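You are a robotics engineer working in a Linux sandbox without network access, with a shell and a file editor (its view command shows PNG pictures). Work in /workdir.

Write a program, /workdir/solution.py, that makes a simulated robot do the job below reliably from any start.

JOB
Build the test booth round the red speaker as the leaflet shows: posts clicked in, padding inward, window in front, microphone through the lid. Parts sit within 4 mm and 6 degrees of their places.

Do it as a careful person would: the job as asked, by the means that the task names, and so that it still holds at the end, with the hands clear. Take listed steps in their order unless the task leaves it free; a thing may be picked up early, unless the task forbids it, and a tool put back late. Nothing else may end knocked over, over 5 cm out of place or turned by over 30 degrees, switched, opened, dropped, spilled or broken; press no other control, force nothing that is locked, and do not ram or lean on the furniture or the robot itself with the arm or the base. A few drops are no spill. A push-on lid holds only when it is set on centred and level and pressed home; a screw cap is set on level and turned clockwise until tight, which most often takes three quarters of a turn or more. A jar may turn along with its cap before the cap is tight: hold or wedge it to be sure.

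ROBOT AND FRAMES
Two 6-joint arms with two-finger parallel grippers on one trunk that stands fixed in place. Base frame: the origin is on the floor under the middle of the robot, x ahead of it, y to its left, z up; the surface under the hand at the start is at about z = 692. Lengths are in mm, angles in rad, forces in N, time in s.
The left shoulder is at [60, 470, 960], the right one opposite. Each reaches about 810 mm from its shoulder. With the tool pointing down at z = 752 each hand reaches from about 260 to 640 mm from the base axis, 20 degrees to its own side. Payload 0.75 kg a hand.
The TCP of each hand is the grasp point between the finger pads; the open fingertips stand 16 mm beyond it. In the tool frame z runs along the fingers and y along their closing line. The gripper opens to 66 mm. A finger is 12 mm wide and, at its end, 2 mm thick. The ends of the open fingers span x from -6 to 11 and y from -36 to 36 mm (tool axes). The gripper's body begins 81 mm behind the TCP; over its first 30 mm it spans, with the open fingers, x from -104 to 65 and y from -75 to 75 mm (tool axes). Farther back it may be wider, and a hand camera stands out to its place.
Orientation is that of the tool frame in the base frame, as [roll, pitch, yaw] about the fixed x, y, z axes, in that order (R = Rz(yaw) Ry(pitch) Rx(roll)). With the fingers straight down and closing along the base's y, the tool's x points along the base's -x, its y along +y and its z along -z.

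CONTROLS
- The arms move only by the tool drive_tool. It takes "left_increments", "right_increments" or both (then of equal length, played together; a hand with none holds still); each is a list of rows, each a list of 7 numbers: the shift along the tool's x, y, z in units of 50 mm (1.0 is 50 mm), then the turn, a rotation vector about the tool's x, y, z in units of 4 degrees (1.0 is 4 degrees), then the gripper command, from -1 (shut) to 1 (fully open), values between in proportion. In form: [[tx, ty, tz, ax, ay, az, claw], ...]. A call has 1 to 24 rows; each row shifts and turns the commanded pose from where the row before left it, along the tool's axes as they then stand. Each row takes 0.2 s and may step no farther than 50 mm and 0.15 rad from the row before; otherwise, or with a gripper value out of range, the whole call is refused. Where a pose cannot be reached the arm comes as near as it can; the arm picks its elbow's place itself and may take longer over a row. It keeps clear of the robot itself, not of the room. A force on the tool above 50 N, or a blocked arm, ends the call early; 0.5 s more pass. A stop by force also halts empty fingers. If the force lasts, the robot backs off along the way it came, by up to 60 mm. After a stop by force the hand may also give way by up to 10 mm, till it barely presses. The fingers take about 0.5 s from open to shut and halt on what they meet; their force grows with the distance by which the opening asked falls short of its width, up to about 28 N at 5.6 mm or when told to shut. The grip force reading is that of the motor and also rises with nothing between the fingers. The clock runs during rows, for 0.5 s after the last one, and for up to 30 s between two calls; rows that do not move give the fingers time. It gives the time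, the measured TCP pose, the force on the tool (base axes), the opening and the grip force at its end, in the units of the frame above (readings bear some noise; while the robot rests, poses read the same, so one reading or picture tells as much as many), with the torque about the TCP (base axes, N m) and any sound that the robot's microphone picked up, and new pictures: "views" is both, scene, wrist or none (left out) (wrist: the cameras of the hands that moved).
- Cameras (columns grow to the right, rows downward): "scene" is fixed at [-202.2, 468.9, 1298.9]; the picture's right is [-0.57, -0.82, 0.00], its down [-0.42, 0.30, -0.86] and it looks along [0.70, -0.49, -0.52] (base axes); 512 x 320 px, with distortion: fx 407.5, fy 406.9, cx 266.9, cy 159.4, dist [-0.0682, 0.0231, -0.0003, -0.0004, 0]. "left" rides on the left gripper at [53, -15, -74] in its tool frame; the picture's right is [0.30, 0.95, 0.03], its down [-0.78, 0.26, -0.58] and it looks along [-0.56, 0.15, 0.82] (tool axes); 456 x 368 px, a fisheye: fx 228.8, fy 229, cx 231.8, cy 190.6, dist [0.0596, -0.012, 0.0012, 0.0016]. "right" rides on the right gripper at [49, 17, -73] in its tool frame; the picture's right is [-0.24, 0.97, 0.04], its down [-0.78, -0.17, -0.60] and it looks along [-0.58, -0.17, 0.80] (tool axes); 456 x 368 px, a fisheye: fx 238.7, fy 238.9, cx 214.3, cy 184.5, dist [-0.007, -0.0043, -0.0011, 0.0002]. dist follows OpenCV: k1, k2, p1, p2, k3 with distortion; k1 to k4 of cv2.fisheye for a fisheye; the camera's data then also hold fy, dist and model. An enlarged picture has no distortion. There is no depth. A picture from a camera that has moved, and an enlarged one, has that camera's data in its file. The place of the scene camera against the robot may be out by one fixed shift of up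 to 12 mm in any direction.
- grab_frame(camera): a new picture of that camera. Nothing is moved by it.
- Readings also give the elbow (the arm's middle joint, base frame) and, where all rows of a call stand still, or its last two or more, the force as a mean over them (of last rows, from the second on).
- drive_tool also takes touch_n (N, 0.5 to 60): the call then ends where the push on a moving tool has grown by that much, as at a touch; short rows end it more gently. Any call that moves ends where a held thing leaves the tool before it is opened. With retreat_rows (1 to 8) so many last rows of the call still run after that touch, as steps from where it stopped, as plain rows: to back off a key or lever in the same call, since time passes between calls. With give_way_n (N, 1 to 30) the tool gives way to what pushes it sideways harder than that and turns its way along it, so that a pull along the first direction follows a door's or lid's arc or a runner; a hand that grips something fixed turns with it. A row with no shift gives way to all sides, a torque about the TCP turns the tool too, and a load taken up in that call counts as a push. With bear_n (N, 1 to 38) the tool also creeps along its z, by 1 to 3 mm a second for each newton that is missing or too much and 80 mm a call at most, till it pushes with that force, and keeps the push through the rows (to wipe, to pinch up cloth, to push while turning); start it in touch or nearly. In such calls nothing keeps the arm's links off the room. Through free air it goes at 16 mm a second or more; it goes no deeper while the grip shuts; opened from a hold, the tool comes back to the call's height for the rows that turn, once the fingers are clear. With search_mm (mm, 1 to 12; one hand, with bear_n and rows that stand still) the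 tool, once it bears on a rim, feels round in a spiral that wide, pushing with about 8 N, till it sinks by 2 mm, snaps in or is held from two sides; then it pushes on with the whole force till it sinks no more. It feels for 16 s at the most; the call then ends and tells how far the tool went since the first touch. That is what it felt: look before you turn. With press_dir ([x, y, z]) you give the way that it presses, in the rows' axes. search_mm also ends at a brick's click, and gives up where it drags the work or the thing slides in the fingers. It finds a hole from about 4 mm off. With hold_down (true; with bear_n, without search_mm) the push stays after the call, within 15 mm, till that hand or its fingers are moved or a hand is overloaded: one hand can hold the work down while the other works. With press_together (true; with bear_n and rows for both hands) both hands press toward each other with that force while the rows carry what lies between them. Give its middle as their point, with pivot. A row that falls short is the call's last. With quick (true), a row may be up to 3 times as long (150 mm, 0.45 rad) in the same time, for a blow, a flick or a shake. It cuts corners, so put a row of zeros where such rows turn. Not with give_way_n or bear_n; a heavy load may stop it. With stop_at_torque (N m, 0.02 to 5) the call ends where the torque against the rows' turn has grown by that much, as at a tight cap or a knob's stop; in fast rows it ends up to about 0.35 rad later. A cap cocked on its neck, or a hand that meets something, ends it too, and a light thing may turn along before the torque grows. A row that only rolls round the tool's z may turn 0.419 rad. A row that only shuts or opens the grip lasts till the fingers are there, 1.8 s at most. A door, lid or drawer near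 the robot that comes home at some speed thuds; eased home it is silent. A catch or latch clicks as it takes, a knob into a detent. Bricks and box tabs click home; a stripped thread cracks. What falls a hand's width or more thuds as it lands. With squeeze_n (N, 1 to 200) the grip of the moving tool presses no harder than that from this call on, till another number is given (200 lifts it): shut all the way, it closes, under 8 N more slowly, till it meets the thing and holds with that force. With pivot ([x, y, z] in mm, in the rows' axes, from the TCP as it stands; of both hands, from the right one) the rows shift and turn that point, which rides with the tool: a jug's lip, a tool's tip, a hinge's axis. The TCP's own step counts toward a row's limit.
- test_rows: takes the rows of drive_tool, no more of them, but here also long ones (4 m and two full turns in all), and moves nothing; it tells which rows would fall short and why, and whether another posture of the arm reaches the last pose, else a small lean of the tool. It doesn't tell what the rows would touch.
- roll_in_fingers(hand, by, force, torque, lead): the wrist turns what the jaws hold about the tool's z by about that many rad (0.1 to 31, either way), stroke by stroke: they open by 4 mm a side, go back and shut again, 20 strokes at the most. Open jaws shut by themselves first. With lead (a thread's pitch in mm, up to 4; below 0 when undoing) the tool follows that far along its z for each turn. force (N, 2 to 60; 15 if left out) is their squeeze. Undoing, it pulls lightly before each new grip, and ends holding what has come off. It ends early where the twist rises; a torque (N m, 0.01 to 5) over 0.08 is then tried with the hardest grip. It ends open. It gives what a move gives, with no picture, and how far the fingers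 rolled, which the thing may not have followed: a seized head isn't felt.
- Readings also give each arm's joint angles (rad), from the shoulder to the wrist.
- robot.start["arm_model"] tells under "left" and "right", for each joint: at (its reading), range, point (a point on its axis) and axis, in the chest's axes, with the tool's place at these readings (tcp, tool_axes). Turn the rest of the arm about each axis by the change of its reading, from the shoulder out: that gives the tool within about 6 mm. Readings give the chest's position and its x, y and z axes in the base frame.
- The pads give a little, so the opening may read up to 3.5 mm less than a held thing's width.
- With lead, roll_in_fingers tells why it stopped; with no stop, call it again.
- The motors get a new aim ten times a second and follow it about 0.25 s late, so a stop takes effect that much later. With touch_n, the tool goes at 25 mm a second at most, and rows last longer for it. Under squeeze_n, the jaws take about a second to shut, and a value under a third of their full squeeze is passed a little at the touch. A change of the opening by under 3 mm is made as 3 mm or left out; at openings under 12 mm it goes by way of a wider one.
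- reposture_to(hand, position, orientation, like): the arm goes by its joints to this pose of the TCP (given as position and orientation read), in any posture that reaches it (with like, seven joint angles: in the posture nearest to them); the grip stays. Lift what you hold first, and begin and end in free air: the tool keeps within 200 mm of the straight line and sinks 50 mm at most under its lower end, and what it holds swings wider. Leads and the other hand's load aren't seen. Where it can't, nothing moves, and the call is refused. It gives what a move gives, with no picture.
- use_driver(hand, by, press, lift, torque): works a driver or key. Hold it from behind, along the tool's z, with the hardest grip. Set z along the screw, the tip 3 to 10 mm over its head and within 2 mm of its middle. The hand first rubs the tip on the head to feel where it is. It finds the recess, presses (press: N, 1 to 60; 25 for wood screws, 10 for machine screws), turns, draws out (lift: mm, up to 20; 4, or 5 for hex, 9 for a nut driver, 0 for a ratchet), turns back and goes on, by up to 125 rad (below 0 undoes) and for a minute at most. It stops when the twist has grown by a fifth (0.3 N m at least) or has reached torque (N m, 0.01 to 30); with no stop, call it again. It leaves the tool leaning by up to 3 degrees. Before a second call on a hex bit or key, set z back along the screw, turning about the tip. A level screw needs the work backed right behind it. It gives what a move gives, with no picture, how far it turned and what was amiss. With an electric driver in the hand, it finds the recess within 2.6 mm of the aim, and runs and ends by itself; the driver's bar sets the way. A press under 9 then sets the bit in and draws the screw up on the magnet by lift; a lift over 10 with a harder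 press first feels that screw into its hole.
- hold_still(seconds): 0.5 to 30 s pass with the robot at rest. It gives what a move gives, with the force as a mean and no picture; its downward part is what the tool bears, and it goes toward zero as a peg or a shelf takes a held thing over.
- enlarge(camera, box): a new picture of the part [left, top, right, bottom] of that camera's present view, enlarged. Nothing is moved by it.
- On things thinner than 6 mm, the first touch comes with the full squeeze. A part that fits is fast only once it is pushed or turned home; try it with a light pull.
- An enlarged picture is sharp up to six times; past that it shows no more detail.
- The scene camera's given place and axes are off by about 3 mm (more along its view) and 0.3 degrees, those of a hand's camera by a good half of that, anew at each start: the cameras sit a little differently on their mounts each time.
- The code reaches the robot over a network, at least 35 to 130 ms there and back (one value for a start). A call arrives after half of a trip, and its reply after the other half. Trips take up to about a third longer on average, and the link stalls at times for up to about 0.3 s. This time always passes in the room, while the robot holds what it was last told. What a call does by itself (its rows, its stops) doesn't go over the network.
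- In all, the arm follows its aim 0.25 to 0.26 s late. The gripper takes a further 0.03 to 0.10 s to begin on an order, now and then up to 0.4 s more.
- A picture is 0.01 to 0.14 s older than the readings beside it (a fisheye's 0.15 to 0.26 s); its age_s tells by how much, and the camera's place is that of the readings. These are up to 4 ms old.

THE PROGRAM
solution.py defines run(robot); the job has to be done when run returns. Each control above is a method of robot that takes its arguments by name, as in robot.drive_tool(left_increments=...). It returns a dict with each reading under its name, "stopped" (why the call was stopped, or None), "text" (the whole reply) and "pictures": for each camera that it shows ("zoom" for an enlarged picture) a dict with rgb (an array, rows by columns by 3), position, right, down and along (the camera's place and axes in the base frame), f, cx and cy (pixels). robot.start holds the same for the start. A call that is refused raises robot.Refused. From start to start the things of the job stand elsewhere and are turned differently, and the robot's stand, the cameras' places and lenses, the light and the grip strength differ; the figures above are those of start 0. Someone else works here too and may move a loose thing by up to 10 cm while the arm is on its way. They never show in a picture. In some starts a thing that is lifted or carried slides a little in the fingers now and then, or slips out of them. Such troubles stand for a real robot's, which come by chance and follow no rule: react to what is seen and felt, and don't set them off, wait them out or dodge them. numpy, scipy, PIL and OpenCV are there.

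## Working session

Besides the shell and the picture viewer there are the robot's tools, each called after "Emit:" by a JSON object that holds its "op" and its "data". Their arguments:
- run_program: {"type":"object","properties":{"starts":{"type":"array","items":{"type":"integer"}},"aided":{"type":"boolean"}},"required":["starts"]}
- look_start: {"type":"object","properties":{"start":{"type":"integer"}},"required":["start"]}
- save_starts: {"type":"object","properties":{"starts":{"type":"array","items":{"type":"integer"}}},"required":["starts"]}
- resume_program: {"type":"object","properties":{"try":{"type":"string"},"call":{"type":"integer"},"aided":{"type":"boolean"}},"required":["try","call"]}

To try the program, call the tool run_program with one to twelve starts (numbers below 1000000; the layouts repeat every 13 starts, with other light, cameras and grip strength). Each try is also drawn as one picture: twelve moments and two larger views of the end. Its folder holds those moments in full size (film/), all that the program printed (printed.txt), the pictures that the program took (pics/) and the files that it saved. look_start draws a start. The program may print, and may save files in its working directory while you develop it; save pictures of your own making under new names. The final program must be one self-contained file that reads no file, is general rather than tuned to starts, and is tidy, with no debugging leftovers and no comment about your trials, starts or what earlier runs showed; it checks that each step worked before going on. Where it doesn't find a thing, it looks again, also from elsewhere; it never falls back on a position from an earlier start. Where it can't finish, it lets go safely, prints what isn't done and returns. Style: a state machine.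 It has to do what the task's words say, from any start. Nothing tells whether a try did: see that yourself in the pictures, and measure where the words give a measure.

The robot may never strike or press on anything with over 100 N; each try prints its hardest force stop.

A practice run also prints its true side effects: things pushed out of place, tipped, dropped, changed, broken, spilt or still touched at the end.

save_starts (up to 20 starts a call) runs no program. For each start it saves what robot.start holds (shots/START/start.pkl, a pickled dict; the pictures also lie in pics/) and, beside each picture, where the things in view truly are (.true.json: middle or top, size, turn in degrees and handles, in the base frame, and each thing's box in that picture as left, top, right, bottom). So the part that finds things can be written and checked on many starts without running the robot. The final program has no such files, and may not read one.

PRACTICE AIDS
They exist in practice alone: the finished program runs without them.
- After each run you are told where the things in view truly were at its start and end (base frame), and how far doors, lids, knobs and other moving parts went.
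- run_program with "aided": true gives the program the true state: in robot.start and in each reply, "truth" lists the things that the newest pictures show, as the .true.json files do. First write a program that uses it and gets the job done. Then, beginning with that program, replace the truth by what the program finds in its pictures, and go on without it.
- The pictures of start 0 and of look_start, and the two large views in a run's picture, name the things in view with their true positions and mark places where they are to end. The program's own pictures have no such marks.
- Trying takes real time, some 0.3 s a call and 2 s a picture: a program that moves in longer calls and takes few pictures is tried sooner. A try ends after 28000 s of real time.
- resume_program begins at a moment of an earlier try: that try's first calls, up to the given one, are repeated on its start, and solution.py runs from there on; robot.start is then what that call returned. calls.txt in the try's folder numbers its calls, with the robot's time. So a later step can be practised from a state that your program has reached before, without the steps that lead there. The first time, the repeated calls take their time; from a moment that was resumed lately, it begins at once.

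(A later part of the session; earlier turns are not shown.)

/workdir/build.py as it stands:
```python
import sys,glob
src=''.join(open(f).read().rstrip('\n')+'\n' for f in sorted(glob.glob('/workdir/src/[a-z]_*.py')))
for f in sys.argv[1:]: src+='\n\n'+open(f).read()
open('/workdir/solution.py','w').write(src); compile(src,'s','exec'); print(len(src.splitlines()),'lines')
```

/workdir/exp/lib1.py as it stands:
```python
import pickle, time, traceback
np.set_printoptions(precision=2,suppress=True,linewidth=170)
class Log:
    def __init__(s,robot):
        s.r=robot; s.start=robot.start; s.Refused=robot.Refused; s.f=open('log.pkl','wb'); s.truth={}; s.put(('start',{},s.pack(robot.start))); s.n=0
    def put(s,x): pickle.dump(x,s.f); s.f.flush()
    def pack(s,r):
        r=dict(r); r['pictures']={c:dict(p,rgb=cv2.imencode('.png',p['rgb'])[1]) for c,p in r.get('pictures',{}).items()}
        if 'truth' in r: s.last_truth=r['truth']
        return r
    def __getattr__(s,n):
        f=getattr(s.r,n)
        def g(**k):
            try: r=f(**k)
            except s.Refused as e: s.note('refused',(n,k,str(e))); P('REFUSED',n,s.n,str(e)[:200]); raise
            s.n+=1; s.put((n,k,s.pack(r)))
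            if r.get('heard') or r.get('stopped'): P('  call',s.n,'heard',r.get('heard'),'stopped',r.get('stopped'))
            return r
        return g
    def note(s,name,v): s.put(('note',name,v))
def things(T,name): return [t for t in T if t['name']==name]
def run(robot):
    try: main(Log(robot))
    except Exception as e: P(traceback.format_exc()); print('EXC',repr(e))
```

Emit:
{"op": "run_program", "data": {"starts": [26,28,29,30,32,34,36,37,38]}}

```text
start 26: the program ran to its end; ended at 739 s after 449 calls; force stops 0; side effects: none; picture: runs/020_start26/film.png
truly, at the start (base frame, mm): booth base middle [424.0, -31.0, 704.0], turned -170.0 degrees; sample block middle [378.0, -322.0, 706.0], turned 102.0 degrees; red speaker middle [362.0, -248.0, 722.0], turned 171.0 degrees; clear window middle [304.0, 230.0, 743.0], turned 102.0 degrees; padded wall middle [355.0, 241.0, 743.0], turned -78.0 degrees; padded wall middle [412.0, 253.0, 743.0], turned -78.0 degrees; padded wall middle [470.0, 266.0, 743.0], turned -78.0 degrees; booth lid middle [495.0, -302.0, 716.0], turned -159.0 degrees; measuring microphone middle [383.0, -389.0, 745.0], turned 94.0 degrees; corner post middle [328.0, 121.0, 759.0], turned 109.0 degrees; corner post middle [385.0, 133.0, 759.0], turned 102.0 degrees; corner post middle [443.0, 146.0, 759.0], turned -169.0 degrees; corner post middle [500.0, 158.0, 759.0], turned 102.0 degrees; wall rack middle [400.0, 205.0, 705.0], turned -78.0 degrees; test booth leaflet middle [691.0, -40.0, 813.0], turned -79.0 degrees; lid board middle [462.0, -308.0, 709.0], turned -78.0 degrees
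truly, at the end (base frame, mm): booth base middle [424.0, -31.0, 704.0], turned -170.0 degrees; sample block middle [378.0, -322.0, 706.0], turned 102.0 degrees; red speaker middle [362.0, -248.0, 722.0], turned 171.0 degrees; clear window middle [304.0, 230.0, 743.0], turned 102.0 degrees; padded wall middle [355.0, 241.0, 743.0], turned -78.0 degrees; padded wall middle [412.0, 253.0, 743.0], turned -78.0 degrees; padded wall middle [470.0, 266.0, 743.0], turned -78.0 degrees; booth lid middle [495.0, -302.0, 716.0], turned -159.0 degrees; measuring microphone middle [383.0, -389.0, 745.0], turned 94.0 degrees; corner post middle [328.0, 121.0, 759.0], turned 109.0 degrees; corner post middle [385.0, 133.0, 759.0], turned 102.0 degrees; corner post middle [443.0, 146.0, 759.0], turned -169.0 degrees; corner post middle [500.0, 158.0, 759.0], turned 102.0 degrees
truly, parts that move: light switch turns from -8 (shut) to 8 (open) degrees: 8 at the start, 8 to 8 on the way, 8 at the end
Setback: the base is nowhere to be seen
Setback: the base is nowhere to be seen
Setback: the leaflet is nowhere to be seen
Setback: the leaflet is nowhere to be seen
Setback: the base is nowhere to be seen
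Setback: the base is nowhere to be seen
Setback: the base is nowhere to be seen
Setback: the base is nowhere to be seen
Setback: the base is nowhere to be seen
Setback: the base is nowhere to be seen
Not done: the whole booth.
cpu 78

start 28: the program ran to its end; ended at 1464 s after 809 calls; force stops 0; side effects: none; picture: runs/020_start28/film.png
truly, at the start (base frame, mm): booth base middle [494.0, -63.0, 717.0], turned 12.0 degrees; sample block middle [438.0, -337.0, 719.0], turned -71.0 degrees; red speaker middle [428.0, -237.0, 735.0], turned 76.0 degrees; clear window middle [376.0, 260.0, 756.0], turned 97.0 degrees; padded wall middle [429.0, 267.0, 756.0], turned -83.0 degrees; padded wall middle [490.0, 274.0, 756.0], turned -83.0 degrees; padded wall middle [550.0, 282.0, 756.0], turned -83.0 degrees; booth lid middle [585.0, -298.0, 729.0], turned 104.0 degrees; measuring microphone middle [442.0, -414.0, 758.0], turned 76.0 degrees; corner post middle [390.0, 145.0, 772.0], turned 97.0 degrees; corner post middle [451.0, 153.0, 772.0], turned -180.0 degrees; corner post middle [511.0, 160.0, 772.0], turned 98.0 degrees; corner post middle [572.0, 168.0, 772.0], turned 97.0 degrees; wall rack middle [473.0, 226.0, 717.0], turned -83.0 degrees; lid board middle [530.0, -302.0, 722.0], turned -78.0 degrees; test booth leaflet middle [766.0, -2.0, 828.0], turned -84.0 degrees
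truly, at the end (base frame, mm): booth base middle [494.0, -63.0, 717.0], turned 12.0 degrees; sample block middle [438.0, -337.0, 719.0], turned -71.0 degrees; red speaker middle [428.0, -237.0, 735.0], turned 76.0 degrees; clear window middle [376.0, 260.0, 756.0], turned 97.0 degrees; padded wall middle [429.0, 267.0, 756.0], turned -83.0 degrees; padded wall middle [490.0, 274.0, 756.0], turned -83.0 degrees; padded wall middle [550.0, 282.0, 756.0], turned -83.0 degrees; booth lid middle [585.0, -298.0, 729.0], turned 104.0 degrees; measuring microphone middle [442.0, -414.0, 758.0], turned 76.0 degrees; corner post middle [390.0, 145.0, 772.0], turned 97.0 degrees; corner post middle [451.0, 153.0, 772.0], turned -180.0 degrees; corner post middle [511.0, 160.0, 772.0], turned 98.0 degrees; corner post middle [572.0, 168.0, 772.0], turned 97.0 degrees
Setback: the leaflet is nowhere to be seen
Setback: the leaflet is nowhere to be seen
Setback: the leaflet is nowhere to be seen
Setback: the leaflet is nowhere to be seen
Setback: the leaflet is nowhere to be seen
Setback: the leaflet is nowhere to be seen
Setback: the leaflet is nowhere to be seen
Setback: the leaflet is nowhere to be seen
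Setback: the leaflet is nowhere to be seen
Setback: the base is nowhere to be seen
Not done: the whole booth.
cpu 86

start 29: the program ran to its end; ended at 728 s after 549 calls; force stops 0; side effects: none; picture: runs/020_start29/film.png
truly, at the start (base frame, mm): booth base middle [515.0, 8.0, 706.0], turned 81.0 degrees; sample block middle [380.0, -240.0, 709.0], turned 95.0 degrees; red speaker middle [389.0, -154.0, 724.0], turned 27.0 degrees; clear window middle [363.0, 267.0, 744.0], turned 106.0 degrees; padded wall middle [413.0, 282.0, 744.0], turned -74.0 degrees; padded wall middle [469.0, 298.0, 744.0], turned -74.0 degrees; padded wall middle [526.0, 315.0, 744.0], turned -74.0 degrees; booth lid middle [500.0, -266.0, 718.0], turned 78.0 degrees; measuring microphone middle [350.0, -341.0, 746.0], turned 133.0 degrees; corner post middle [394.0, 160.0, 759.0], turned 106.0 degrees; corner post middle [451.0, 177.0, 759.0], turned -80.0 degrees; corner post middle [507.0, 193.0, 759.0], turned -79.0 degrees; corner post middle [563.0, 210.0, 759.0], turned -167.0 degrees; wall rack middle [461.0, 249.0, 707.0], turned -74.0 degrees; lid board middle [456.0, -252.0, 711.0], turned -96.0 degrees
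truly, at the end (base frame, mm): booth base middle [515.0, 8.0, 706.0], turned 81.0 degrees; sample block middle [515.0, 8.0, 720.0], turned -99.0 degrees; red speaker middle [515.0, 7.0, 748.0], turned 108.0 degrees; clear window middle [363.0, 268.0, 744.0], turned 106.0 degrees; padded wall middle [413.0, 282.0, 744.0], turned -74.0 degrees; padded wall middle [469.0, 298.0, 744.0], turned -74.0 degrees; padded wall middle [526.0, 315.0, 744.0], turned -74.0 degrees; booth lid middle [500.0, -266.0, 718.0], turned 77.0 degrees; measuring microphone middle [350.0, -341.0, 746.0], turned 133.0 degrees; corner post middle [448.0, -41.0, 758.0], turned 82.0 degrees; corner post middle [466.0, 75.0, 758.0], turned 171.0 degrees; corner post middle [582.0, 57.0, 758.0], turned -9.0 degrees; corner post middle [563.0, 210.0, 759.0], turned -167.0 degrees
Setback: the base is nowhere to be seen
Setback: the base is nowhere to be seen
survey 205 cpu 31 19 [ 3. -0.] [-0.4 -2.4] ['post 1 6', 'post 1 3']
Setback: there is no way to bring the post to its place
Setback: there is no way to bring the post to its place
Setback: there is no way to bring the post to its place
Setback: there is no way to bring the post to its place
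Setback: there is no way to bring the post to its place
Setback: there is no way to bring the post to its place
Setback: there is no way to bring the post to its place
Not done: post, padded wall, padded wall, padded wall, window, lid, microphone.
cpu 60

start 30: the program ran to its end; ended at 1441 s after 773 calls; force stops 0; side effects: none; picture: runs/020_start30/film.png
truly, at the start (base frame, mm): booth base middle [421.0, -214.0, 755.0], turned -7.0 degrees; sample block middle [393.0, -476.0, 758.0], turned -115.0 degrees; red speaker middle [405.0, -379.0, 775.0], turned 132.0 degrees; clear window middle [339.0, 114.0, 797.0], turned 97.0 degrees; padded wall middle [398.0, 122.0, 797.0], turned -83.0 degrees; padded wall middle [465.0, 130.0, 797.0], turned -83.0 degrees; padded wall middle [532.0, 139.0, 797.0], turned -83.0 degrees; booth lid middle [561.0, -496.0, 768.0], turned 141.0 degrees; measuring microphone middle [409.0, -559.0, 799.0], turned 33.0 degrees; corner post middle [355.0, -12.0, 814.0], turned 104.0 degrees; corner post middle [422.0, -4.0, 814.0], turned 97.0 degrees; corner post middle [489.0, 5.0, 814.0], turned 97.0 degrees; corner post middle [556.0, 13.0, 814.0], turned -85.0 degrees; wall rack middle [447.0, 77.0, 756.0], turned -83.0 degrees
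truly, at the end (base frame, mm): booth base middle [421.0, -214.0, 755.0], turned -7.0 degrees; sample block middle [393.0, -476.0, 758.0], turned -115.0 degrees; red speaker middle [405.0, -379.0, 775.0], turned 132.0 degrees; clear window middle [339.0, 114.0, 797.0], turned 97.0 degrees; padded wall middle [398.0, 122.0, 797.0], turned -83.0 degrees; padded wall middle [465.0, 130.0, 797.0], turned -83.0 degrees; padded wall middle [532.0, 139.0, 797.0], turned -83.0 degrees; booth lid middle [561.0, -496.0, 768.0], turned 141.0 degrees; measuring microphone middle [409.0, -559.0, 799.0], turned 33.0 degrees; corner post middle [355.0, -12.0, 814.0], turned 104.0 degrees; corner post middle [422.0, -4.0, 814.0], turned 97.0 degrees; corner post middle [489.0, 5.0, 814.0], turned 97.0 degrees; corner post middle [556.0, 13.0, 814.0], turned -85.0 degrees; lid board middle [496.0, -481.0, 760.0], turned -98.0 degrees
Setback: the leaflet is nowhere to be seen
Setback: the leaflet is nowhere to be seen
Setback: the leaflet is nowhere to be seen
Setback: the leaflet is nowhere to be seen
Setback: the leaflet is nowhere to be seen
Setback: the leaflet is nowhere to be seen
Setback: the leaflet is nowhere to be seen
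Setback: the leaflet is nowhere to be seen
Setback: the leaflet is nowhere to be seen
Setback: the leaflet is nowhere to be seen
Not done: the whole booth.
cpu 68

start 32: the program ran to its end; ended at 1338 s after 750 calls; force stops 0; side effects: none; picture: runs/020_start32/film.png
truly, at the start (base frame, mm): booth base middle [467.0, -157.0, 820.0], turned 18.0 degrees; sample block middle [431.0, -391.0, 823.0], turned 100.0 degrees; red speaker middle [437.0, -310.0, 841.0], turned -27.0 degrees; clear window middle [365.0, 113.0, 865.0], turned 110.0 degrees; padded wall middle [414.0, 131.0, 864.0], turned -70.0 degrees; padded wall middle [470.0, 151.0, 864.0], turned -70.0 degrees; padded wall middle [526.0, 171.0, 864.0], turned -70.0 degrees; booth lid middle [565.0, -381.0, 834.0], turned -173.0 degrees; measuring microphone middle [430.0, -458.0, 867.0], turned -68.0 degrees; corner post middle [403.0, 8.0, 882.0], turned 20.0 degrees; corner post middle [458.0, 28.0, 882.0], turned 110.0 degrees; corner post middle [514.0, 48.0, 882.0], turned 110.0 degrees; corner post middle [570.0, 68.0, 882.0], turned 110.0 degrees; wall rack middle [464.0, 101.0, 821.0], turned -70.0 degrees
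truly, at the end (base frame, mm): booth base middle [467.0, -157.0, 820.0], turned 18.0 degrees; sample block middle [431.0, -391.0, 823.0], turned 100.0 degrees; red speaker middle [437.0, -310.0, 841.0], turned -27.0 degrees; clear window middle [365.0, 113.0, 865.0], turned 110.0 degrees; padded wall middle [414.0, 131.0, 864.0], turned -70.0 degrees; padded wall middle [470.0, 151.0, 864.0], turned -70.0 degrees; padded wall middle [526.0, 171.0, 864.0], turned -70.0 degrees; booth lid middle [565.0, -381.0, 834.0], turned -173.0 degrees; measuring microphone middle [430.0, -458.0, 867.0], turned -68.0 degrees; corner post middle [403.0, 8.0, 882.0], turned 20.0 degrees; corner post middle [458.0, 28.0, 882.0], turned 110.0 degrees; corner post middle [514.0, 48.0, 882.0], turned 110.0 degrees; corner post middle [570.0, 68.0, 882.0], turned 110.0 degrees; lid board middle [515.0, -380.0, 826.0], turned -80.0 degrees
Setback: the leaflet is nowhere to be seen
Setback: the leaflet is nowhere to be seen
Setback: the leaflet is nowhere to be seen
Setback: the leaflet is nowhere to be seen
Setback: the leaflet is nowhere to be seen
Setback: the leaflet is nowhere to be seen
Setback: the leaflet is nowhere to be seen
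Setback: the leaflet is nowhere to be seen
Setback: the leaflet is nowhere to be seen
Setback: the leaflet is nowhere to be seen
Not done: the whole booth.
cpu 68

start 34: the program ran to its end; ended at 501 s after 412 calls; force stops 0; side effects: none; picture: runs/020_start34/film.png
truly, at the start (base frame, mm): booth base middle [323.0, 27.0, 701.0], turned 106.0 degrees; sample block middle [297.0, -234.0, 704.0], turned 98.0 degrees; red speaker middle [287.0, -159.0, 719.0], turned -108.0 degrees; clear window middle [254.0, 291.0, 740.0], turned 99.0 degrees; padded wall middle [305.0, 299.0, 740.0], turned -81.0 degrees; padded wall middle [363.0, 308.0, 740.0], turned -81.0 degrees; padded wall middle [421.0, 317.0, 740.0], turned -81.0 degrees; booth lid middle [426.0, -200.0, 713.0], turned 7.0 degrees; measuring microphone middle [330.0, -313.0, 742.0], turned 7.0 degrees; corner post middle [271.0, 181.0, 756.0], turned -169.0 degrees; corner post middle [329.0, 190.0, 756.0], turned 98.0 degrees; corner post middle [387.0, 199.0, 756.0], turned 99.0 degrees; corner post middle [445.0, 208.0, 756.0], turned -177.0 degrees; wall rack middle [348.0, 261.0, 702.0], turned -81.0 degrees; test booth leaflet middle [611.0, 66.0, 810.0], turned -82.0 degrees; lid board middle [381.0, -227.0, 706.0], turned -82.0 degrees
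truly, at the end (base frame, mm): booth base middle [323.0, 27.0, 701.0], turned 106.0 degrees; sample block middle [297.0, -234.0, 704.0], turned 98.0 degrees; red speaker middle [287.0, -159.0, 719.0], turned -108.0 degrees; clear window middle [254.0, 291.0, 740.0], turned 99.0 degrees; padded wall middle [305.0, 299.0, 740.0], turned -81.0 degrees; padded wall middle [363.0, 308.0, 740.0], turned -81.0 degrees; padded wall middle [421.0, 317.0, 740.0], turned -81.0 degrees; booth lid middle [426.0, -200.0, 713.0], turned 7.0 degrees; measuring microphone middle [330.0, -313.0, 742.0], turned 7.0 degrees; corner post middle [271.0, 181.0, 756.0], turned -169.0 degrees; corner post middle [329.0, 190.0, 756.0], turned 98.0 degrees; corner post middle [387.0, 199.0, 756.0], turned 99.0 degrees; corner post middle [445.0, 208.0, 756.0], turned -177.0 degrees
Setback: the base is nowhere to be seen
Setback: the base is nowhere to be seen
Setback: the base is nowhere to be seen
Setback: the base is nowhere to be seen
Setback: the base is nowhere to be seen
Setback: the base is nowhere to be seen
Setback: the base is nowhere to be seen
Setback: the base is nowhere to be seen
Setback: the base is nowhere to be seen
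Setback: the base is nowhere to be seen
Not done: the whole booth.
cpu 70

start 36: the program ran to its end; ended at 1257 s after 742 calls; force stops 0; side effects: none; picture: runs/020_start36/film.png
truly, at the start (base frame, mm): booth base middle [473.0, -73.0, 797.0], turned 162.0 degrees; sample block middle [332.0, -331.0, 800.0], turned 108.0 degrees; red speaker middle [385.0, -230.0, 818.0], turned -66.0 degrees; clear window middle [426.0, 252.0, 843.0], turned 95.0 degrees; padded wall middle [486.0, 257.0, 843.0], turned -85.0 degrees; padded wall middle [553.0, 264.0, 843.0], turned -85.0 degrees; padded wall middle [620.0, 270.0, 843.0], turned -85.0 degrees; booth lid middle [501.0, -351.0, 811.0], turned 174.0 degrees; measuring microphone middle [337.0, -414.0, 845.0], turned -97.0 degrees; corner post middle [438.0, 125.0, 862.0], turned 95.0 degrees; corner post middle [505.0, 131.0, 862.0], turned 95.0 degrees; corner post middle [572.0, 137.0, 862.0], turned 99.0 degrees; corner post middle [639.0, 143.0, 862.0], turned -84.0 degrees; wall rack middle [532.0, 210.0, 798.0], turned -85.0 degrees
truly, at the end (base frame, mm): booth base middle [473.0, -73.0, 797.0], turned 162.0 degrees; sample block middle [332.0, -331.0, 800.0], turned 108.0 degrees; red speaker middle [385.0, -230.0, 818.0], turned -66.0 degrees; clear window middle [426.0, 252.0, 843.0], turned 95.0 degrees; padded wall middle [486.0, 257.0, 843.0], turned -85.0 degrees; padded wall middle [553.0, 264.0, 843.0], turned -85.0 degrees; padded wall middle [620.0, 270.0, 843.0], turned -85.0 degrees; booth lid middle [501.0, -351.0, 811.0], turned 174.0 degrees; measuring microphone middle [337.0, -414.0, 845.0], turned -97.0 degrees; corner post middle [438.0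, 125.0, 862.0], turned 95.0 degrees; corner post middle [505.0, 131.0, 862.0], turned 95.0 degrees; corner post middle [572.0, 137.0, 862.0], turned 99.0 degrees; corner post middle [639.0, 143.0, 862.0], turned -84.0 degrees; lid board middle [469.0, -360.0, 803.0], turned -102.0 degrees
Setback: the leaflet is nowhere to be seen
Setback: the leaflet is nowhere to be seen
Setback: the leaflet is nowhere to be seen
Setback: the leaflet is nowhere to be seen
Setback: the leaflet is nowhere to be seen
Setback: the leaflet is nowhere to be seen
Setback: the leaflet is nowhere to be seen
Setback: the leaflet is nowhere to be seen
Setback: the base is nowhere to be seen
Setback: the leaflet is nowhere to be seen
Not done: the whole booth.
cpu 71

start 37: the program ran to its end; ended at 1595 s after 874 calls; force stops 0; side effects: none; picture: runs/020_start37/film.png
truly, at the start (base frame, mm): booth base middle [482.0, -227.0, 783.0], turned -84.0 degrees; sample block middle [393.0, -487.0, 785.0], turned 100.0 degrees; red speaker middle [389.0, -402.0, 802.0], turned -38.0 degrees; clear window middle [424.0, 91.0, 824.0], turned 90.0 degrees; padded wall middle [477.0, 91.0, 824.0], turned -90.0 degrees; padded wall middle [537.0, 90.0, 824.0], turned -90.0 degrees; padded wall middle [597.0, 90.0, 824.0], turned -90.0 degrees; booth lid middle [514.0, -480.0, 795.0], turned 85.0 degrees; measuring microphone middle [365.0, -594.0, 826.0], turned 105.0 degrees; corner post middle [423.0, -23.0, 841.0], turned 96.0 degrees; corner post middle [483.0, -23.0, 841.0], turned -97.0 degrees; corner post middle [543.0, -23.0, 841.0], turned 90.0 degrees; corner post middle [603.0, -23.0, 841.0], turned 90.0 degrees; wall rack middle [515.0, 45.0, 784.0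], turned -90.0 degrees
truly, at the end (base frame, mm): booth base middle [482.0, -227.0, 783.0], turned -84.0 degrees; sample block middle [393.0, -487.0, 785.0], turned 100.0 degrees; red speaker middle [389.0, -402.0, 802.0], turned -38.0 degrees; clear window middle [424.0, 91.0, 824.0], turned 90.0 degrees; padded wall middle [477.0, 91.0, 824.0], turned -90.0 degrees; padded wall middle [537.0, 90.0, 824.0], turned -90.0 degrees; padded wall middle [597.0, 90.0, 824.0], turned -90.0 degrees; booth lid middle [514.0, -480.0, 795.0], turned 85.0 degrees; measuring microphone middle [365.0, -594.0, 826.0], turned 105.0 degrees; corner post middle [423.0, -23.0, 841.0], turned 96.0 degrees; corner post middle [483.0, -23.0, 841.0], turned -97.0 degrees; corner post middle [543.0, -23.0, 841.0], turned 90.0 degrees; corner post middle [603.0, -23.0, 841.0], turned 90.0 degrees; lid board middle [472.0, -505.0, 788.0], turned -90.0 degrees
Setback: the leaflet is nowhere to be seen
Setback: the leaflet is nowhere to be seen
Setback: the leaflet is nowhere to be seen
Setback: the leaflet is nowhere to be seen
Setback: the leaflet is nowhere to be seen
Setback: the leaflet is nowhere to be seen
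Setback: the leaflet is nowhere to be seen
Setback: the leaflet is nowhere to be seen
Setback: the leaflet is nowhere to be seen
Setback: the leaflet is nowhere to be seen
Not done: the whole booth.
cpu 96

start 38: the program ran to its end; ended at 1405 s after 740 calls; force stops 0; side effects: none; picture: runs/020_start38/film.png
truly, at the start (base frame, mm): booth base middle [523.0, -202.0, 785.0], turned 88.0 degrees; sample block middle [373.0, -534.0, 788.0], turned -83.0 degrees; red speaker middle [348.0, -442.0, 804.0], turned 166.0 degrees; clear window middle [399.0, 140.0, 826.0], turned 88.0 degrees; padded wall middle [457.0, 138.0, 826.0], turned -92.0 degrees; padded wall middle [523.0, 137.0, 826.0], turned -92.0 degrees; padded wall middle [589.0, 135.0, 826.0], turned -92.0 degrees; booth lid middle [516.0, -529.0, 798.0], turned 177.0 degrees; measuring microphone middle [358.0, -624.0, 828.0], turned 103.0 degrees; corner post middle [395.0, 15.0, 843.0], turned 88.0 degrees; corner post middle [461.0, 13.0, 843.0], turned 88.0 degrees; corner post middle [527.0, 11.0, 843.0], turned -177.0 degrees; corner post middle [593.0, 9.0, 843.0], turned 84.0 degrees; wall rack middle [497.0, 87.0, 786.0], turned -92.0 degrees
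truly, at the end (base frame, mm): booth base middle [523.0, -202.0, 785.0], turned 88.0 degrees; sample block middle [373.0, -534.0, 788.0], turned -83.0 degrees; red speaker middle [348.0, -442.0, 804.0], turned 166.0 degrees; clear window middle [399.0, 140.0, 826.0], turned 88.0 degrees; padded wall middle [457.0, 138.0, 826.0], turned -92.0 degrees; padded wall middle [523.0, 137.0, 826.0], turned -92.0 degrees; padded wall middle [589.0, 135.0, 826.0], turned -92.0 degrees; booth lid middle [516.0, -529.0, 798.0], turned 177.0 degrees; measuring microphone middle [358.0, -624.0, 828.0], turned 103.0 degrees; corner post middle [395.0, 15.0, 843.0], turned 88.0 degrees; corner post middle [461.0, 13.0, 843.0], turned 88.0 degrees; corner post middle [593.0, 9.0, 843.0], turned 84.0 degrees; lid board middle [456.0, -537.0, 790.0], turned -92.0 degrees
Setback: the leaflet is nowhere to be seen
Setback: the leaflet is nowhere to be seen
Setback: the leaflet is nowhere to be seen
Setback: the leaflet is nowhere to be seen
Setback: the leaflet is nowhere to be seen
Setback: the leaflet is nowhere to be seen
Setback: the leaflet is nowhere to be seen
Setback: the leaflet is nowhere to be seen
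Setback: the leaflet is nowhere to be seen
Setback: the leaflet is nowhere to be seen
Not done: the whole booth.
cpu 67
```

```bash
cd /workdir && ls && wc -l src/*.py && cat mk.sh && cat src/l_seek.py
```

```text
build.py
cal2.pkl
dev.py
ed.py
exp
layouts.pkl
mk.sh
old
pics
runs
shots
show_true.py
solution.py
src
start0
tile.py
v
    87 src/a_geom.py
    48 src/b_picture.py
   230 src/c_shapes.py
    98 src/d_belief.py
   245 src/e_fit.py
    74 src/f_chain.py
   248 src/g_arm.py
   120 src/h_parts.py
   123 src/i_space.py
   153 src/j_plan.py
   172 src/k_sight.py
   311 src/l_seek.py
   156 src/m_hands.py
   170 src/n_job.py
  2235 total
cd /workdir && python3 build.py exp/lib1.py exp/lib2.py exp/lib3.py exp/laydata.py exp/${1:-e11}.py


# ---------------------------------------------------------------- finding things

class Sweep:
    """Tries a thing, with what sits in it, all over an area of one picture."""

    CELL = 20     # places along the side of a cell, within which the thing shows the same edges

    def __init__(self, bench, group, picture):
        self.bench, self.group, self.thing, self.picture = bench, group, group[0], picture
        shape = self.thing.shape
        self.radius = np.linalg.norm(np.array(shape.edges)[:, :3], axis=1).max()
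        self.pitch = np.clip(np.median(np.ptp(np.array(shape.edges)[:, :3], axis=0)) / 15, 2.5, 11)
        self.others = Boxes([thing for thing in bench.things if thing not in (bench.fog, bench.table)])

    def _attitudes(self, rests):
        kind, yaw = self.thing.kind, yaw_of(self.thing.world())
        for rest in rests:
            period = 2 * math.pi / (1 if rest == 90 else len(kind.turns))
            count = 1 if kind.round and rest != 90 else math.ceil(period * self.radius / self.pitch / 1.6)
            for share in np.arange(count) / count - 0.5:
                yield about_z(yaw + share * period) @ about_y(rest * DEG)

    def _best_in(self, spots, lifts, axes):
        """The score and spot of the best match in one cell; `lifts` are the heights that it would stand at."""
        picture, middle = self.picture, len(spots) // 2 + self.CELL // 2
        self.bench.stand_at(self.thing, spots[middle], axes)
        size = self.pitch * picture.f[0] / norm(self.thing.at() - picture.camera.at())
        marks = Marks(picture, self.group, [], 4)
        if marks.in_view < 0.3 or len(marks.rows) < 8:
            return 0.0, spots[0]
        marks.keep(marks.rows[(np.arange(55) * GOLDEN % 1 * len(marks.rows)).astype(int)])
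        points, normals = marks.in_camera().astype(np.float32), marks.in_picture()[1]
        shifts = spots + Z * lifts[:, None]
        shifts = ((shifts - shifts[middle]) @ picture.camera.world()[:3, :3]).astype(np.float32)
        blur, kept = min(BLURS, key=lambda b: abs(b - 0.7 * size)), np.arange(len(spots))
        for some, share in ((slice(21), 8), (slice(None), len(spots))):
            places = picture.project(points[some, None] + shifts[kept])
            scores = likeness(picture, blur, places, normals[some], marks.tints[some] / 2)
            kept = kept[np.argsort(-scores)[:len(spots) // share]]
        return scores.max() / len(points) * marks.in_view ** 0.5, spots[kept[0]]

    def _free(self):
        thing = self.thing
        return self.others.gap(moved_balls(thing.world(), thing.kind.balls * (*thing.scale, 0.4))).min() > 0

    def candidates(self, low, high, rests, count=6):
        """The likeliest spots and attitudes between two corners."""
        side, found = self.CELL * self.pitch, []
        steps = np.arange(self.CELL) * self.pitch
        cell = np.array(list(itertools.product(np.arange(low[2], high[2] + 1, 30), steps, steps)))[:, ::-1]
        attitudes = list(self._attitudes(rests))
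        for x, y in itertools.product(np.arange(low[0], high[0], side), np.arange(low[1], high[1], side)):
            spots = cell + (x, y, 0)
            lifts = self.bench.heights_under(spots)
            found += [(*self._best_in(spots, lifts, axes), axes) for axes in attitudes]
        chosen = []
        for score, spot, axes in sorted(found, key=lambda option: -option[0])[:40 * count]:
            self.bench.stand_at(self.thing, spot, axes)
            if score and len(chosen) < count and self._free() and all(
                    stride_between(pose(spot, axes), pose(*other), self.radius) > 4 * self.pitch for other in chosen):
                chosen.append((spot, axes))
        return chosen


class Scout:
    """Looks for the things of the kit, and learns on the way how the arms and cameras truly stand."""

    def __init__(self, bench):
        self.bench, self.belief = bench, bench.belief
        self.eyes = []
        self.blank = self.belief.saved(), list(bench.things), bench.fog.shape

    def forget(self):
        self.belief.restore(self.blank[0])
        self.bench.things, self.bench.fog.shape = list(self.blank[1]), self.blank[2]

    def seek(self, group, camera, picture, area, rests=None, need=0.6):
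        """Looks for a thing, with what sits in it, all over an area and closely at the likeliest places."""
        bench, thing = self.bench, group[0]
        bench.things = [other for other in bench.things if other not in group]
        sweep, saved, was = Sweep(bench, group, picture), self.belief.saved(), (thing.parent, thing.seat)
        slack = 0.0 if thing.kind in STANDS else 1.0
        spread = sweep.pitch, sweep.pitch, slack, slack, slack, sweep.pitch / sweep.radius / DEG
        options, close = [], None
        for spot, axes in sweep.candidates(*area, rests or thing.kind.rests[:1]):
            self.belief.restore(saved)
            bench.stand_at(thing, spot, axes)
            thing.doubt(spread, True, pose(axes=axes.T))
            points = edge_points(*group)
            if close is None or close.inside(close.project(apply(inv(camera.node.world()), points))).mean() < 0.9:
                close = camera.close_up(outline(*group), 14)
            fit = Fit([close], group, bench.screens()).search(300).refine()
            options.append((fit, thing.parent, thing.seat))
            if min(fit.match(), fit.match(thing)) > 0.85:
                break
        self.belief.restore(saved)
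        if options:
            bench.fit, thing.parent, thing.seat = max(options, key=lambda option: option[0].merit())
            if min(bench.fit.match(), bench.fit.match(thing)) > need:
                bench.fit.accept()
                bench.things += group
                return True
        thing.parent, thing.seat = was
        return False

    def look(self, points, distances, facing=Z, arm=None):
        """Takes a free hand's camera to a new viewpoint on these points, as near to `facing` as may be; gives it."""
        middle, bench = points.mean(0), self.bench
        arm = arm or min(bench.arms, key=lambda arm: norm(arm.chain.shoulder - middle - 200 * facing) + 300 * bool(arm.load))

        def liking(_, eye):
            return unit(eye - middle) @ facing + min([120] + [norm(eye - other) for other in self.eyes[-3:]]) / 300

        bench.park(arm.other)
        bench.vantage(arm, points, distances, liking)
        self.eyes.append(arm.camera.node.at())
        return arm.camera

    def _floor(self, area):
        xs, ys, _ = np.linspace(*area, 9)[1::2].T
        return np.array(list(itertools.product(xs, ys, [self.bench.table.at()[2] + 40])))

    def track_down(self, groups, area, rests=None, looks=7):
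        """Looks from one viewpoint after another until each thing has shown twice in one place; gives those that have not."""
        bench, seen = self.bench, {group[0]: int(group[0] in self.bench.things) for group in groups}
        expected = [thing for thing in seen if seen[thing]]
        for _ in range(looks):
            groups = [group for group in groups if seen[group[0]] < 2]
            if not groups:
                break
            known = all(seen[group[0]] for group in groups)
            points = edge_points(*(group[0] for group in groups)) if known else self._floor(area)
            wide = np.ptp(points, axis=0).max()
            camera = self.look(points, np.clip(wide, 240, 340) * np.array((1, 1.4)), unit(Z - 0.4 * X))
            picture = None
            for group in groups:
                if (seen[group[0]] or group[0] in expected) and bench.locate(
                        group, [camera.close_up(outline(*group), 14)], (1, 4), 0.6):
                    seen[group[0]] += 1
                    bench.things += [thing for thing in group if thing not in bench.things]
                else:
                    picture = picture or (camera.whole() if norm(area[1] - area[0]) > 500 else camera.close_up(self._floor(area), 40))
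                    seen[group[0]] = int(self.seek(group, camera, picture, area, rests))
        missing = [group for group in groups if seen[group[0]] < 2]
        bench.things = [thing for thing in bench.things if not any(thing in group for group in missing)]
        return [group[0] for group in missing]

    def require(self, groups, area):
        for thing in self.track_down(groups, area):
            raise Setback(f"the {thing.kind.name} is nowhere to be seen")

    def find_again(self, thing):
        """Looks for a thing where it is expected, then farther and farther round; first for what it stood on."""
        bench = self.bench
        if isinstance(thing.parent, Part):
            self.find_again(thing.parent)
        group, middle = [thing] + [other for other in bench.things if other.parent is thing], thing.at()
        for half in (140, 300):
            if not self.track_down([group], area_round(middle, half), thing.kind.rests, 5):
                return
        raise Setback(f"the {thing.kind.name} is nowhere to be seen")

    def find_in_hand(self, arm):
        """Sees with both cameras how a part sits in the fingers."""
        for _ in range(3):
            self.bench.watch(arm.other, outline(arm.load))
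            if self.bench.sight(arm.load, self.bench.arms, (1, 5, 14)):
                return
        raise Setback(f"the {arm.load.kind.name} does not show in the hand")

    def calibrate(self, arm, base, views=8):
        """Views of the base from very different postures show the joints' hidden offsets."""
        bench, seen = self.bench, []

        def novelty(joints, _):
            changes = [norm((joints - other) * (2, 1.5, 1.5, 1, 1, 0.7)) for other in seen]
            return min(changes, default=-norm(joints - arm.hand.joints))

        good = 0
        while good < views:
            if len(seen) - good > 2 + good:
                raise Setback(f"the {arm.side} hand's camera does not make out the base")
            bench.vantage(arm, outline(base)[1::2], (260, 420), novelty)
            seen.append(arm.hand.joints)
            good += bench.locate([base], [arm.camera.close_up(outline(base), 50 if good < 2 else 12)], need=0.6)
        bench.park(arm)

    def shade(self, picture, thing, points):
        """Log colour at these points on a thing, or None if they are not in view."""
        to_camera = inv(picture.camera.world())
        points = apply(to_camera, thing.at(points))
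        pixels = picture.project(points)
        screens = [other for other in self.bench.screens() if other is not thing]
        shown = picture.inside(pixels) & ~hidden(points, to_camera, screens)
        if shown.mean() < 0.4:
            return None
        return np.log(np.quantile(sample(picture.rgb, pixels[None, shown])[0], 0.6, axis=0) + 12)

    def contrast(self, picture, thing, inner, outer, tint):
        """By how much the inner points are more of this tint than the outer ones; 0 if either is not in view."""
        shades = [self.shade(picture, thing, points) for points in (inner, outer)]
        return 0.0 if any(shade is None for shade in shades) else (shades[0] - shades[1]) @ tint

    def find_base(self):
        """Finds the dark plate with its orange pocket, and sets both arms' errors by it."""
        bench = self.bench
        base = Part(self.belief, BASE, bench.table)
        ends = np.concatenate([circle(3, 8) + (sign * 36, 0) for sign in (-1, 1)]) @ np.eye(2, 3)
        for x, y in ((440, -130), (440, 130), (420, -330), (500, -50), (420, 330)):
            self.forget()
            area = area_round((x, y), 215, 120)
            camera = self.look(self._floor(area), (400, 500))
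            if not self.seek([base], camera, camera.whole(), area, need=0.75):
                continue
            along = self.contrast(bench.fit.pictures[0], base, ends - Z * POCKET_DEEP, ends[:, (1, 0, 2)], ORANGE)
            P('  pocket', along)
            if abs(along) > 0.3:
                bench.table.local = shifted(bench.table.local, Z * base.local[2, 3])
                base.local = shifted(base.local, -Z * base.local[2, 3])
                base.count_from(0 if along > 0 else math.pi / 2)
                bench.befog(160, base.at()[0] + 160)
                for arm in (camera.arm, camera.arm.other):
                    self.calibrate(arm, base)
                P('  calibrated', self.belief.size.local[:2])
                self.belief.size.doubt((0.2, 2.5, 0, 0, 0, 0))
                return base
        raise Setback("the base is nowhere to be seen")

    def turn_right_way(self, things, inner, outer, tint, side):
        """Of two equal ways round, gives each thing the one that has a patch of this tint on that side of its y."""
        votes = {thing: 0 for thing in things}
        for attempt in range(9):
            unsure = [thing for thing in things if abs(votes[thing]) < 2]
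            if not unsure:
                break
            normal = unsure[0].world()[:3, 1]
            normal = normal * (np.sign(-normal[0]) if abs(normal[0]) > 0.4 else (-1) ** attempt)
            points = [thing.at(outer * (1, np.sign(normal @ thing.world()[:3, 1]), 1)) + normal for thing in unsure]
            camera = self.look(np.concatenate(points), (240, 380), unit(normal + 1.2 * Z))
            picture = camera.close_up(outline(*things), 15)
            self.bench.locate([things[0]] + self.bench.company(things[0]), [picture])
            for thing in things:
                facing = unit(apply(inv(thing.world()), camera.node.at()) - inner.mean(0) * (1, 0, 1))[1]
                mirror = 1, np.sign(facing), 1
                step = self.contrast(picture, thing, inner * mirror, outer * mirror, tint)
                P('  contrast', thing.kind.name, facing, step)
                if step and abs(facing) > 0.2 + inner[0, 1] / 300:
                    votes[thing] += np.sign(facing * side * (step - 0.25))
        for thing, vote in votes.items():
            if not vote:
                raise Setback(f"it does not show which way round the {thing.kind.name} is")
            thing.count_from(0 if vote > 0 else math.pi)

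    def find_window(self, panes):
        """The pane whose upper edge is clearly the least green."""
        top = np.linspace((-50, 0, WALL_HIGH), (50, 0, WALL_HIGH), 40)
        for _ in range(4):
            picture = self.look(outline(*panes)[1::2], (220, 320)).close_up(outline(*panes), 15)
            self.bench.locate([panes[0].parent] + self.bench.company(panes[0].parent), [picture], need=0)
            shades = [self.shade(picture, pane, top) for pane in panes]
            if all(shade is not None for shade in shades):
                greens = np.array(shades) @ GREEN
                P('  greens', greens)
                if np.diff(np.sort(greens))[0] > 0.25:
                    return panes[greens.argmin()]
        raise Setback("it does not show which pane is the window")

    def find_rack(self, area):
        rack = Part(self.belief, RACK, self.bench.table)
        across, play = upright((0, 0, 0), math.pi / 2), (1.5, 1, 0.5, 2, 0.2, 1)
        posts = [Part(self.belief, POST, rack, None, (1, 1, 0.3, 0.5, 0.5, 2.5), (x, POST_LINE, 0)) for x in RACK_ROW]
        panes = [Part(self.belief, WALL, rack, across, play, (x, PANE_LINE, RACK_FLOOR - RACK_HIGH)) for x in RACK_ROW]
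        self.require([[rack] + posts + panes], area)
        window = self.find_window(panes)
        window.kind, window.shape = WINDOW, WINDOW.shape
        window.put(rack, across, play, window.seat)
        padding, border = (strip(-40, 40, WALL_THICK / 2, z) for z in (PAD_TOP - 10, WALL_HIGH - 7))
        self.turn_right_way([pane for pane in panes if pane is not window], padding, border, -np.array(GREEN), 1)

    def find_board(self, area):
        board = Part(self.belief, BOARD, self.bench.table)
        self.require([[board]], area)
        area = area_round(board.at(), 160)
        self.require([[Part(self.belief, kind, board)] for kind in (LID, SPEAKER, MICROPHONE, BLOCK)], area)
        self.track_down([[Part(self.belief, HOLDER, board)]], area, looks=3)

    def survey(self):
        """Finds the whole kit; gives the base."""
        base = self.find_base()
        self.require([[Part(self.belief, LEAFLET, self.bench.table)]], area_round(base.at() + (210, -90, 0), 180))
        self.find_rack(area_round(base.at() + Y * 270, 215))
        self.find_board(area_round(base.at() - Y * 270, 215))
        self.bench.things.remove(self.bench.fog)
        ends = np.concatenate([strip(sign * (LABEL_HALF + 14), sign * (BASE_HALF - 5), BASE_HALF, -BASE_HIGH / 2) for sign in (-1, 1)])
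        self.turn_right_way([base], strip(-LABEL_HALF, LABEL_HALF, BASE_HALF, -BASE_HIGH / 2), ends, LIGHT, -1)
        return base


def area_round(middle, half, high=0):
    middle = np.array([*middle[:2], 0], float)
    return middle - (half, half, high), middle + (half, half, high)


def strip(first, last, y, z):
    return np.array([(x, y, z + up) for x in np.linspace(first, last, 25) for up in (-3, 0, 3)])


def edge_points(*things):
    return np.concatenate([thing.at(np.array(thing.shape.edges)[:, :3]) for thing in things])
```

```bash
cd /workdir && cat src/k_sight.py
```

```text
# ---------------------------------------------------------------- the robot at its bench

PARK = np.array([0.3, -0.5, 2.0, 0.0, 1.6, 0.0])


def bulk_shape(half, foot, top, middle=(0, 0)):
    shape = Shape()
    shape.bulk(half, foot, top, middle)
    shape.cuboid((*np.subtract(middle, half), foot), (*np.add(middle, half), top - 2))
    return shape


def trunk_shape(left, right):
    """The robot's deck and the turrets under its shoulders."""
    shape = bulk_shape((320, left[1] + 140), left[2] - 182, left[2] - 124, (left[0] - 197, 0))
    for shoulder in (left, right):
        shape.bulk(85, shoulder[2] - 130, shoulder[2] - 40, shoulder[:2])
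        shape.bulk(70, shoulder[2] - 40, shoulder[2] + 110, shoulder[:2])
    return shape


class Bench:
    """The arms, the cameras and the things round them; moves through free space and looks."""

    def __init__(self, robot):
        self.belief = Belief()
        self.arms = left, right = [Arm(robot, side, self.belief) for side in ("left", "right")]
        left.other, right.other = right, left
        level = min(arm.reading[2, 3] for arm in self.arms) - 255
        self.table = Node(self.belief, bulk_shape(2000, -500, 0), local=pose(Z * level), spread=(0, 0, 25, 0, 0, 0))
        self.fog = Node(self.belief, parent=self.table, scaled=False)
        trunk = Node(self.belief, trunk_shape(left.chain.shoulder, right.chain.shoulder), scaled=False)
        self.things = [self.table, trunk, self.fog]
        self.befog(190, max(arm.reading[0, 3] for arm in self.arms) + 200)

    def befog(self, height, back):
        """Keeps the hands out of where things may stand that have not been found: below a height, and far ahead."""
        self.fog.shape = Shape()
        self.fog.shape.bulk(2000, 0, height)
        self.fog.shape.bulk((500, 2000), 0, 300, (back + 500, 0))

    def stands(self):
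        return [thing for thing in self.things if isinstance(thing, Part) and thing.kind in STANDS]

    def stand_at(self, thing, spot, axes):
        """Takes a thing to rest on whatever lies under this spot; the spot's third number lifts it."""
        stand = next((stand for stand in self.stands() if covers(stand, spot)), self.table)
        frame = pose((*spot[:2], stand.at()[2] + spot[2]), axes)
        low = (thing.shape.corners() * thing.scale @ axes[2]).min() / thing.scale[2]
        thing.parent, thing.local, thing.seat = stand, inv(stand.world()) @ frame, -Z * low

    def heights_under(self, spots):
        return np.max([covers(stand, spots) * stand.at()[2] for stand in [self.table] + self.stands()], axis=0)

    def space(self, arm):
        return Space(arm, self.things)

    def screens(self):
        return self.things + [arm.hand for arm in self.arms]

    def company(self, thing):
        """The other things that move with this one: the stand that it is or sits in, and what else sits there."""
        stand = thing if thing.parent is self.table else thing.parent
        return [other for other in self.things if other is not thing and stand in (other, other.parent)]

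    def travel(self, arm, joints):
        if joints is None:
            raise Setback(f"the {arm.side} arm does not reach")
        if np.abs(joints - arm.hand.joints).max() > 0.02:
            path = self.space(arm).route(arm.hand.joints, joints)
            if path is None:
                raise Setback(f"the {arm.side} arm has no free way")
            arm.follow(path)

    def reach(self, arm, tool):
        self.travel(arm, self.space(arm).posture(tool))

    def park(self, *arms):
        for arm in arms:
            joints = PARK * (1 if arm.side == "left" else -1, 1, 1, 1, 1, 1)
            if np.abs(joints - arm.hand.joints).max() > 0.1:
                self.travel(arm, joints)

    def back_off(self, arm, way, most):
        """Moves a hand that is near anything straight this way, as far as the arm lets it."""
        space, start = self.space(arm), arm.hand.world()
        for distance in np.arange(15, most + 1, 15):
            tool = shifted(start, way * distance)
            joints = space.posture(tool)
            if joints is None:
                break
            here, there = space.gaps([arm.hand.joints, joints])
            if here > 2 * Space.MARGIN or there < min(here - 3, 10):
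                break
            arm.step(tool, free=False)

    def lower(self, arm):
        """Goes down until the hand or what it holds comes to rest on something."""
        gap = self.space(arm).gaps([arm.hand.joints])[0]
        for _ in range(30):
            if gap > 1:
                arm.step(shifted(arm.hand.world(), -Z * min(gap + 2, 30)), free=False)
                gap = self.space(arm).gaps([arm.hand.joints])[0]

    def vantage(self, arm, points, distances, liking):
        """Takes the hand's camera to the free viewpoint that shows most of these points and is liked best."""
        def worth(view):
            to_camera, lens = inv(view[1]), arm.camera.lens
            seen = apply(to_camera, points)
            missed = (~lens.inside(lens.project(seen), 14) | hidden(seen, to_camera, self.things + [arm.other.hand])
                      | hidden(seen, inv(arm.camera.node.world()), [arm.hand] + [arm.load] * bool(arm.load)))
            return liking(view[0], view[1][:3, 3]) - 3 * missed.mean()

        space = self.space(arm)
        for stretch in (1, 1.5, 2.2):
            views = space.viewpoints(points.mean(0), np.multiply(distances, stretch))
            if len(views) > 5:
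                return self.travel(arm, max(views, key=worth)[0])
        raise Setback(f"the {arm.side} arm finds no viewpoint")

    def watch(self, arm, points, more=np.zeros((0, 3))):
        """Brings a hand's camera to where it sees these points across the other camera's view, and more if it can."""
        middle = points.mean(0)
        theirs = unit(arm.other.camera.node.at() - middle)

        def liking(_, eye):
            sight = unit(eye - middle)
            return norm(np.cross(sight, theirs)) - 2 * abs(sight[2] - 0.55) - norm(eye - middle) / 500

        self.vantage(arm, np.concatenate([points, more]), (220, 400), liking)

    def loosen(self, thing, amount):
        """Allows for a thing having slid by about so many mm, in the fingers or on what it stands on."""
        if isinstance(thing.parent, Hand):
            thing.doubt(np.array([1, 0.15, 1, 0.15, 1.2, 0.15]) * amount, about=inv(thing.local))
        elif thing is not self.table:
            frame = thing.world()
            thing.doubt(np.array([1, 1, 0.1, 0.02, 0.02, 0.6]) * amount, about=inv(frame) @ pose(frame[:3, 3]))

    def locate(self, things, pictures, doubts=(0,), need=0.55):
        """Fits things to pictures, allowing for more and more slide; tells whether they were found."""
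        self.belief.size.doubt((0.02, 0.15, 0, 0, 0, 0))
        saved = self.belief.saved()
        for amount in doubts:
            self.loosen(things[0], amount)
            fits = []
            while len(fits) < 2 and not any(fit.match(things[0]) > 0.8 for fit in fits):
                fit = Fit(pictures, things, self.screens())
                fits.append((fit.search() if fits else fit).refine())
                self.belief.restore(fit.start)
            self.fit = max(fits, key=Fit.merit)
            if self.fit.match(things[0]) > need:
                self.fit.accept()
                return True
            self.belief.restore(saved)
        return False

    def sight(self, part, arms, doubts, need=0.5):
        """Fits a part, and what stands with it, to new pictures from these hands."""
        pictures = [arm.camera.close_up(outline(part), 14) for arm in arms]
        return self.locate([part] + self.company(part), pictures, doubts, need)


def covers(stand, spots):
    flat = (spots - stand.at()) * (1, 1, 0) @ stand.world()[:3, :2]
    return np.all(np.abs(flat) < (stand.shape.high * stand.scale)[:2], axis=-1)


def outline(*things):
    return np.concatenate([thing.at(thing.shape.corners()) for thing in things])
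```

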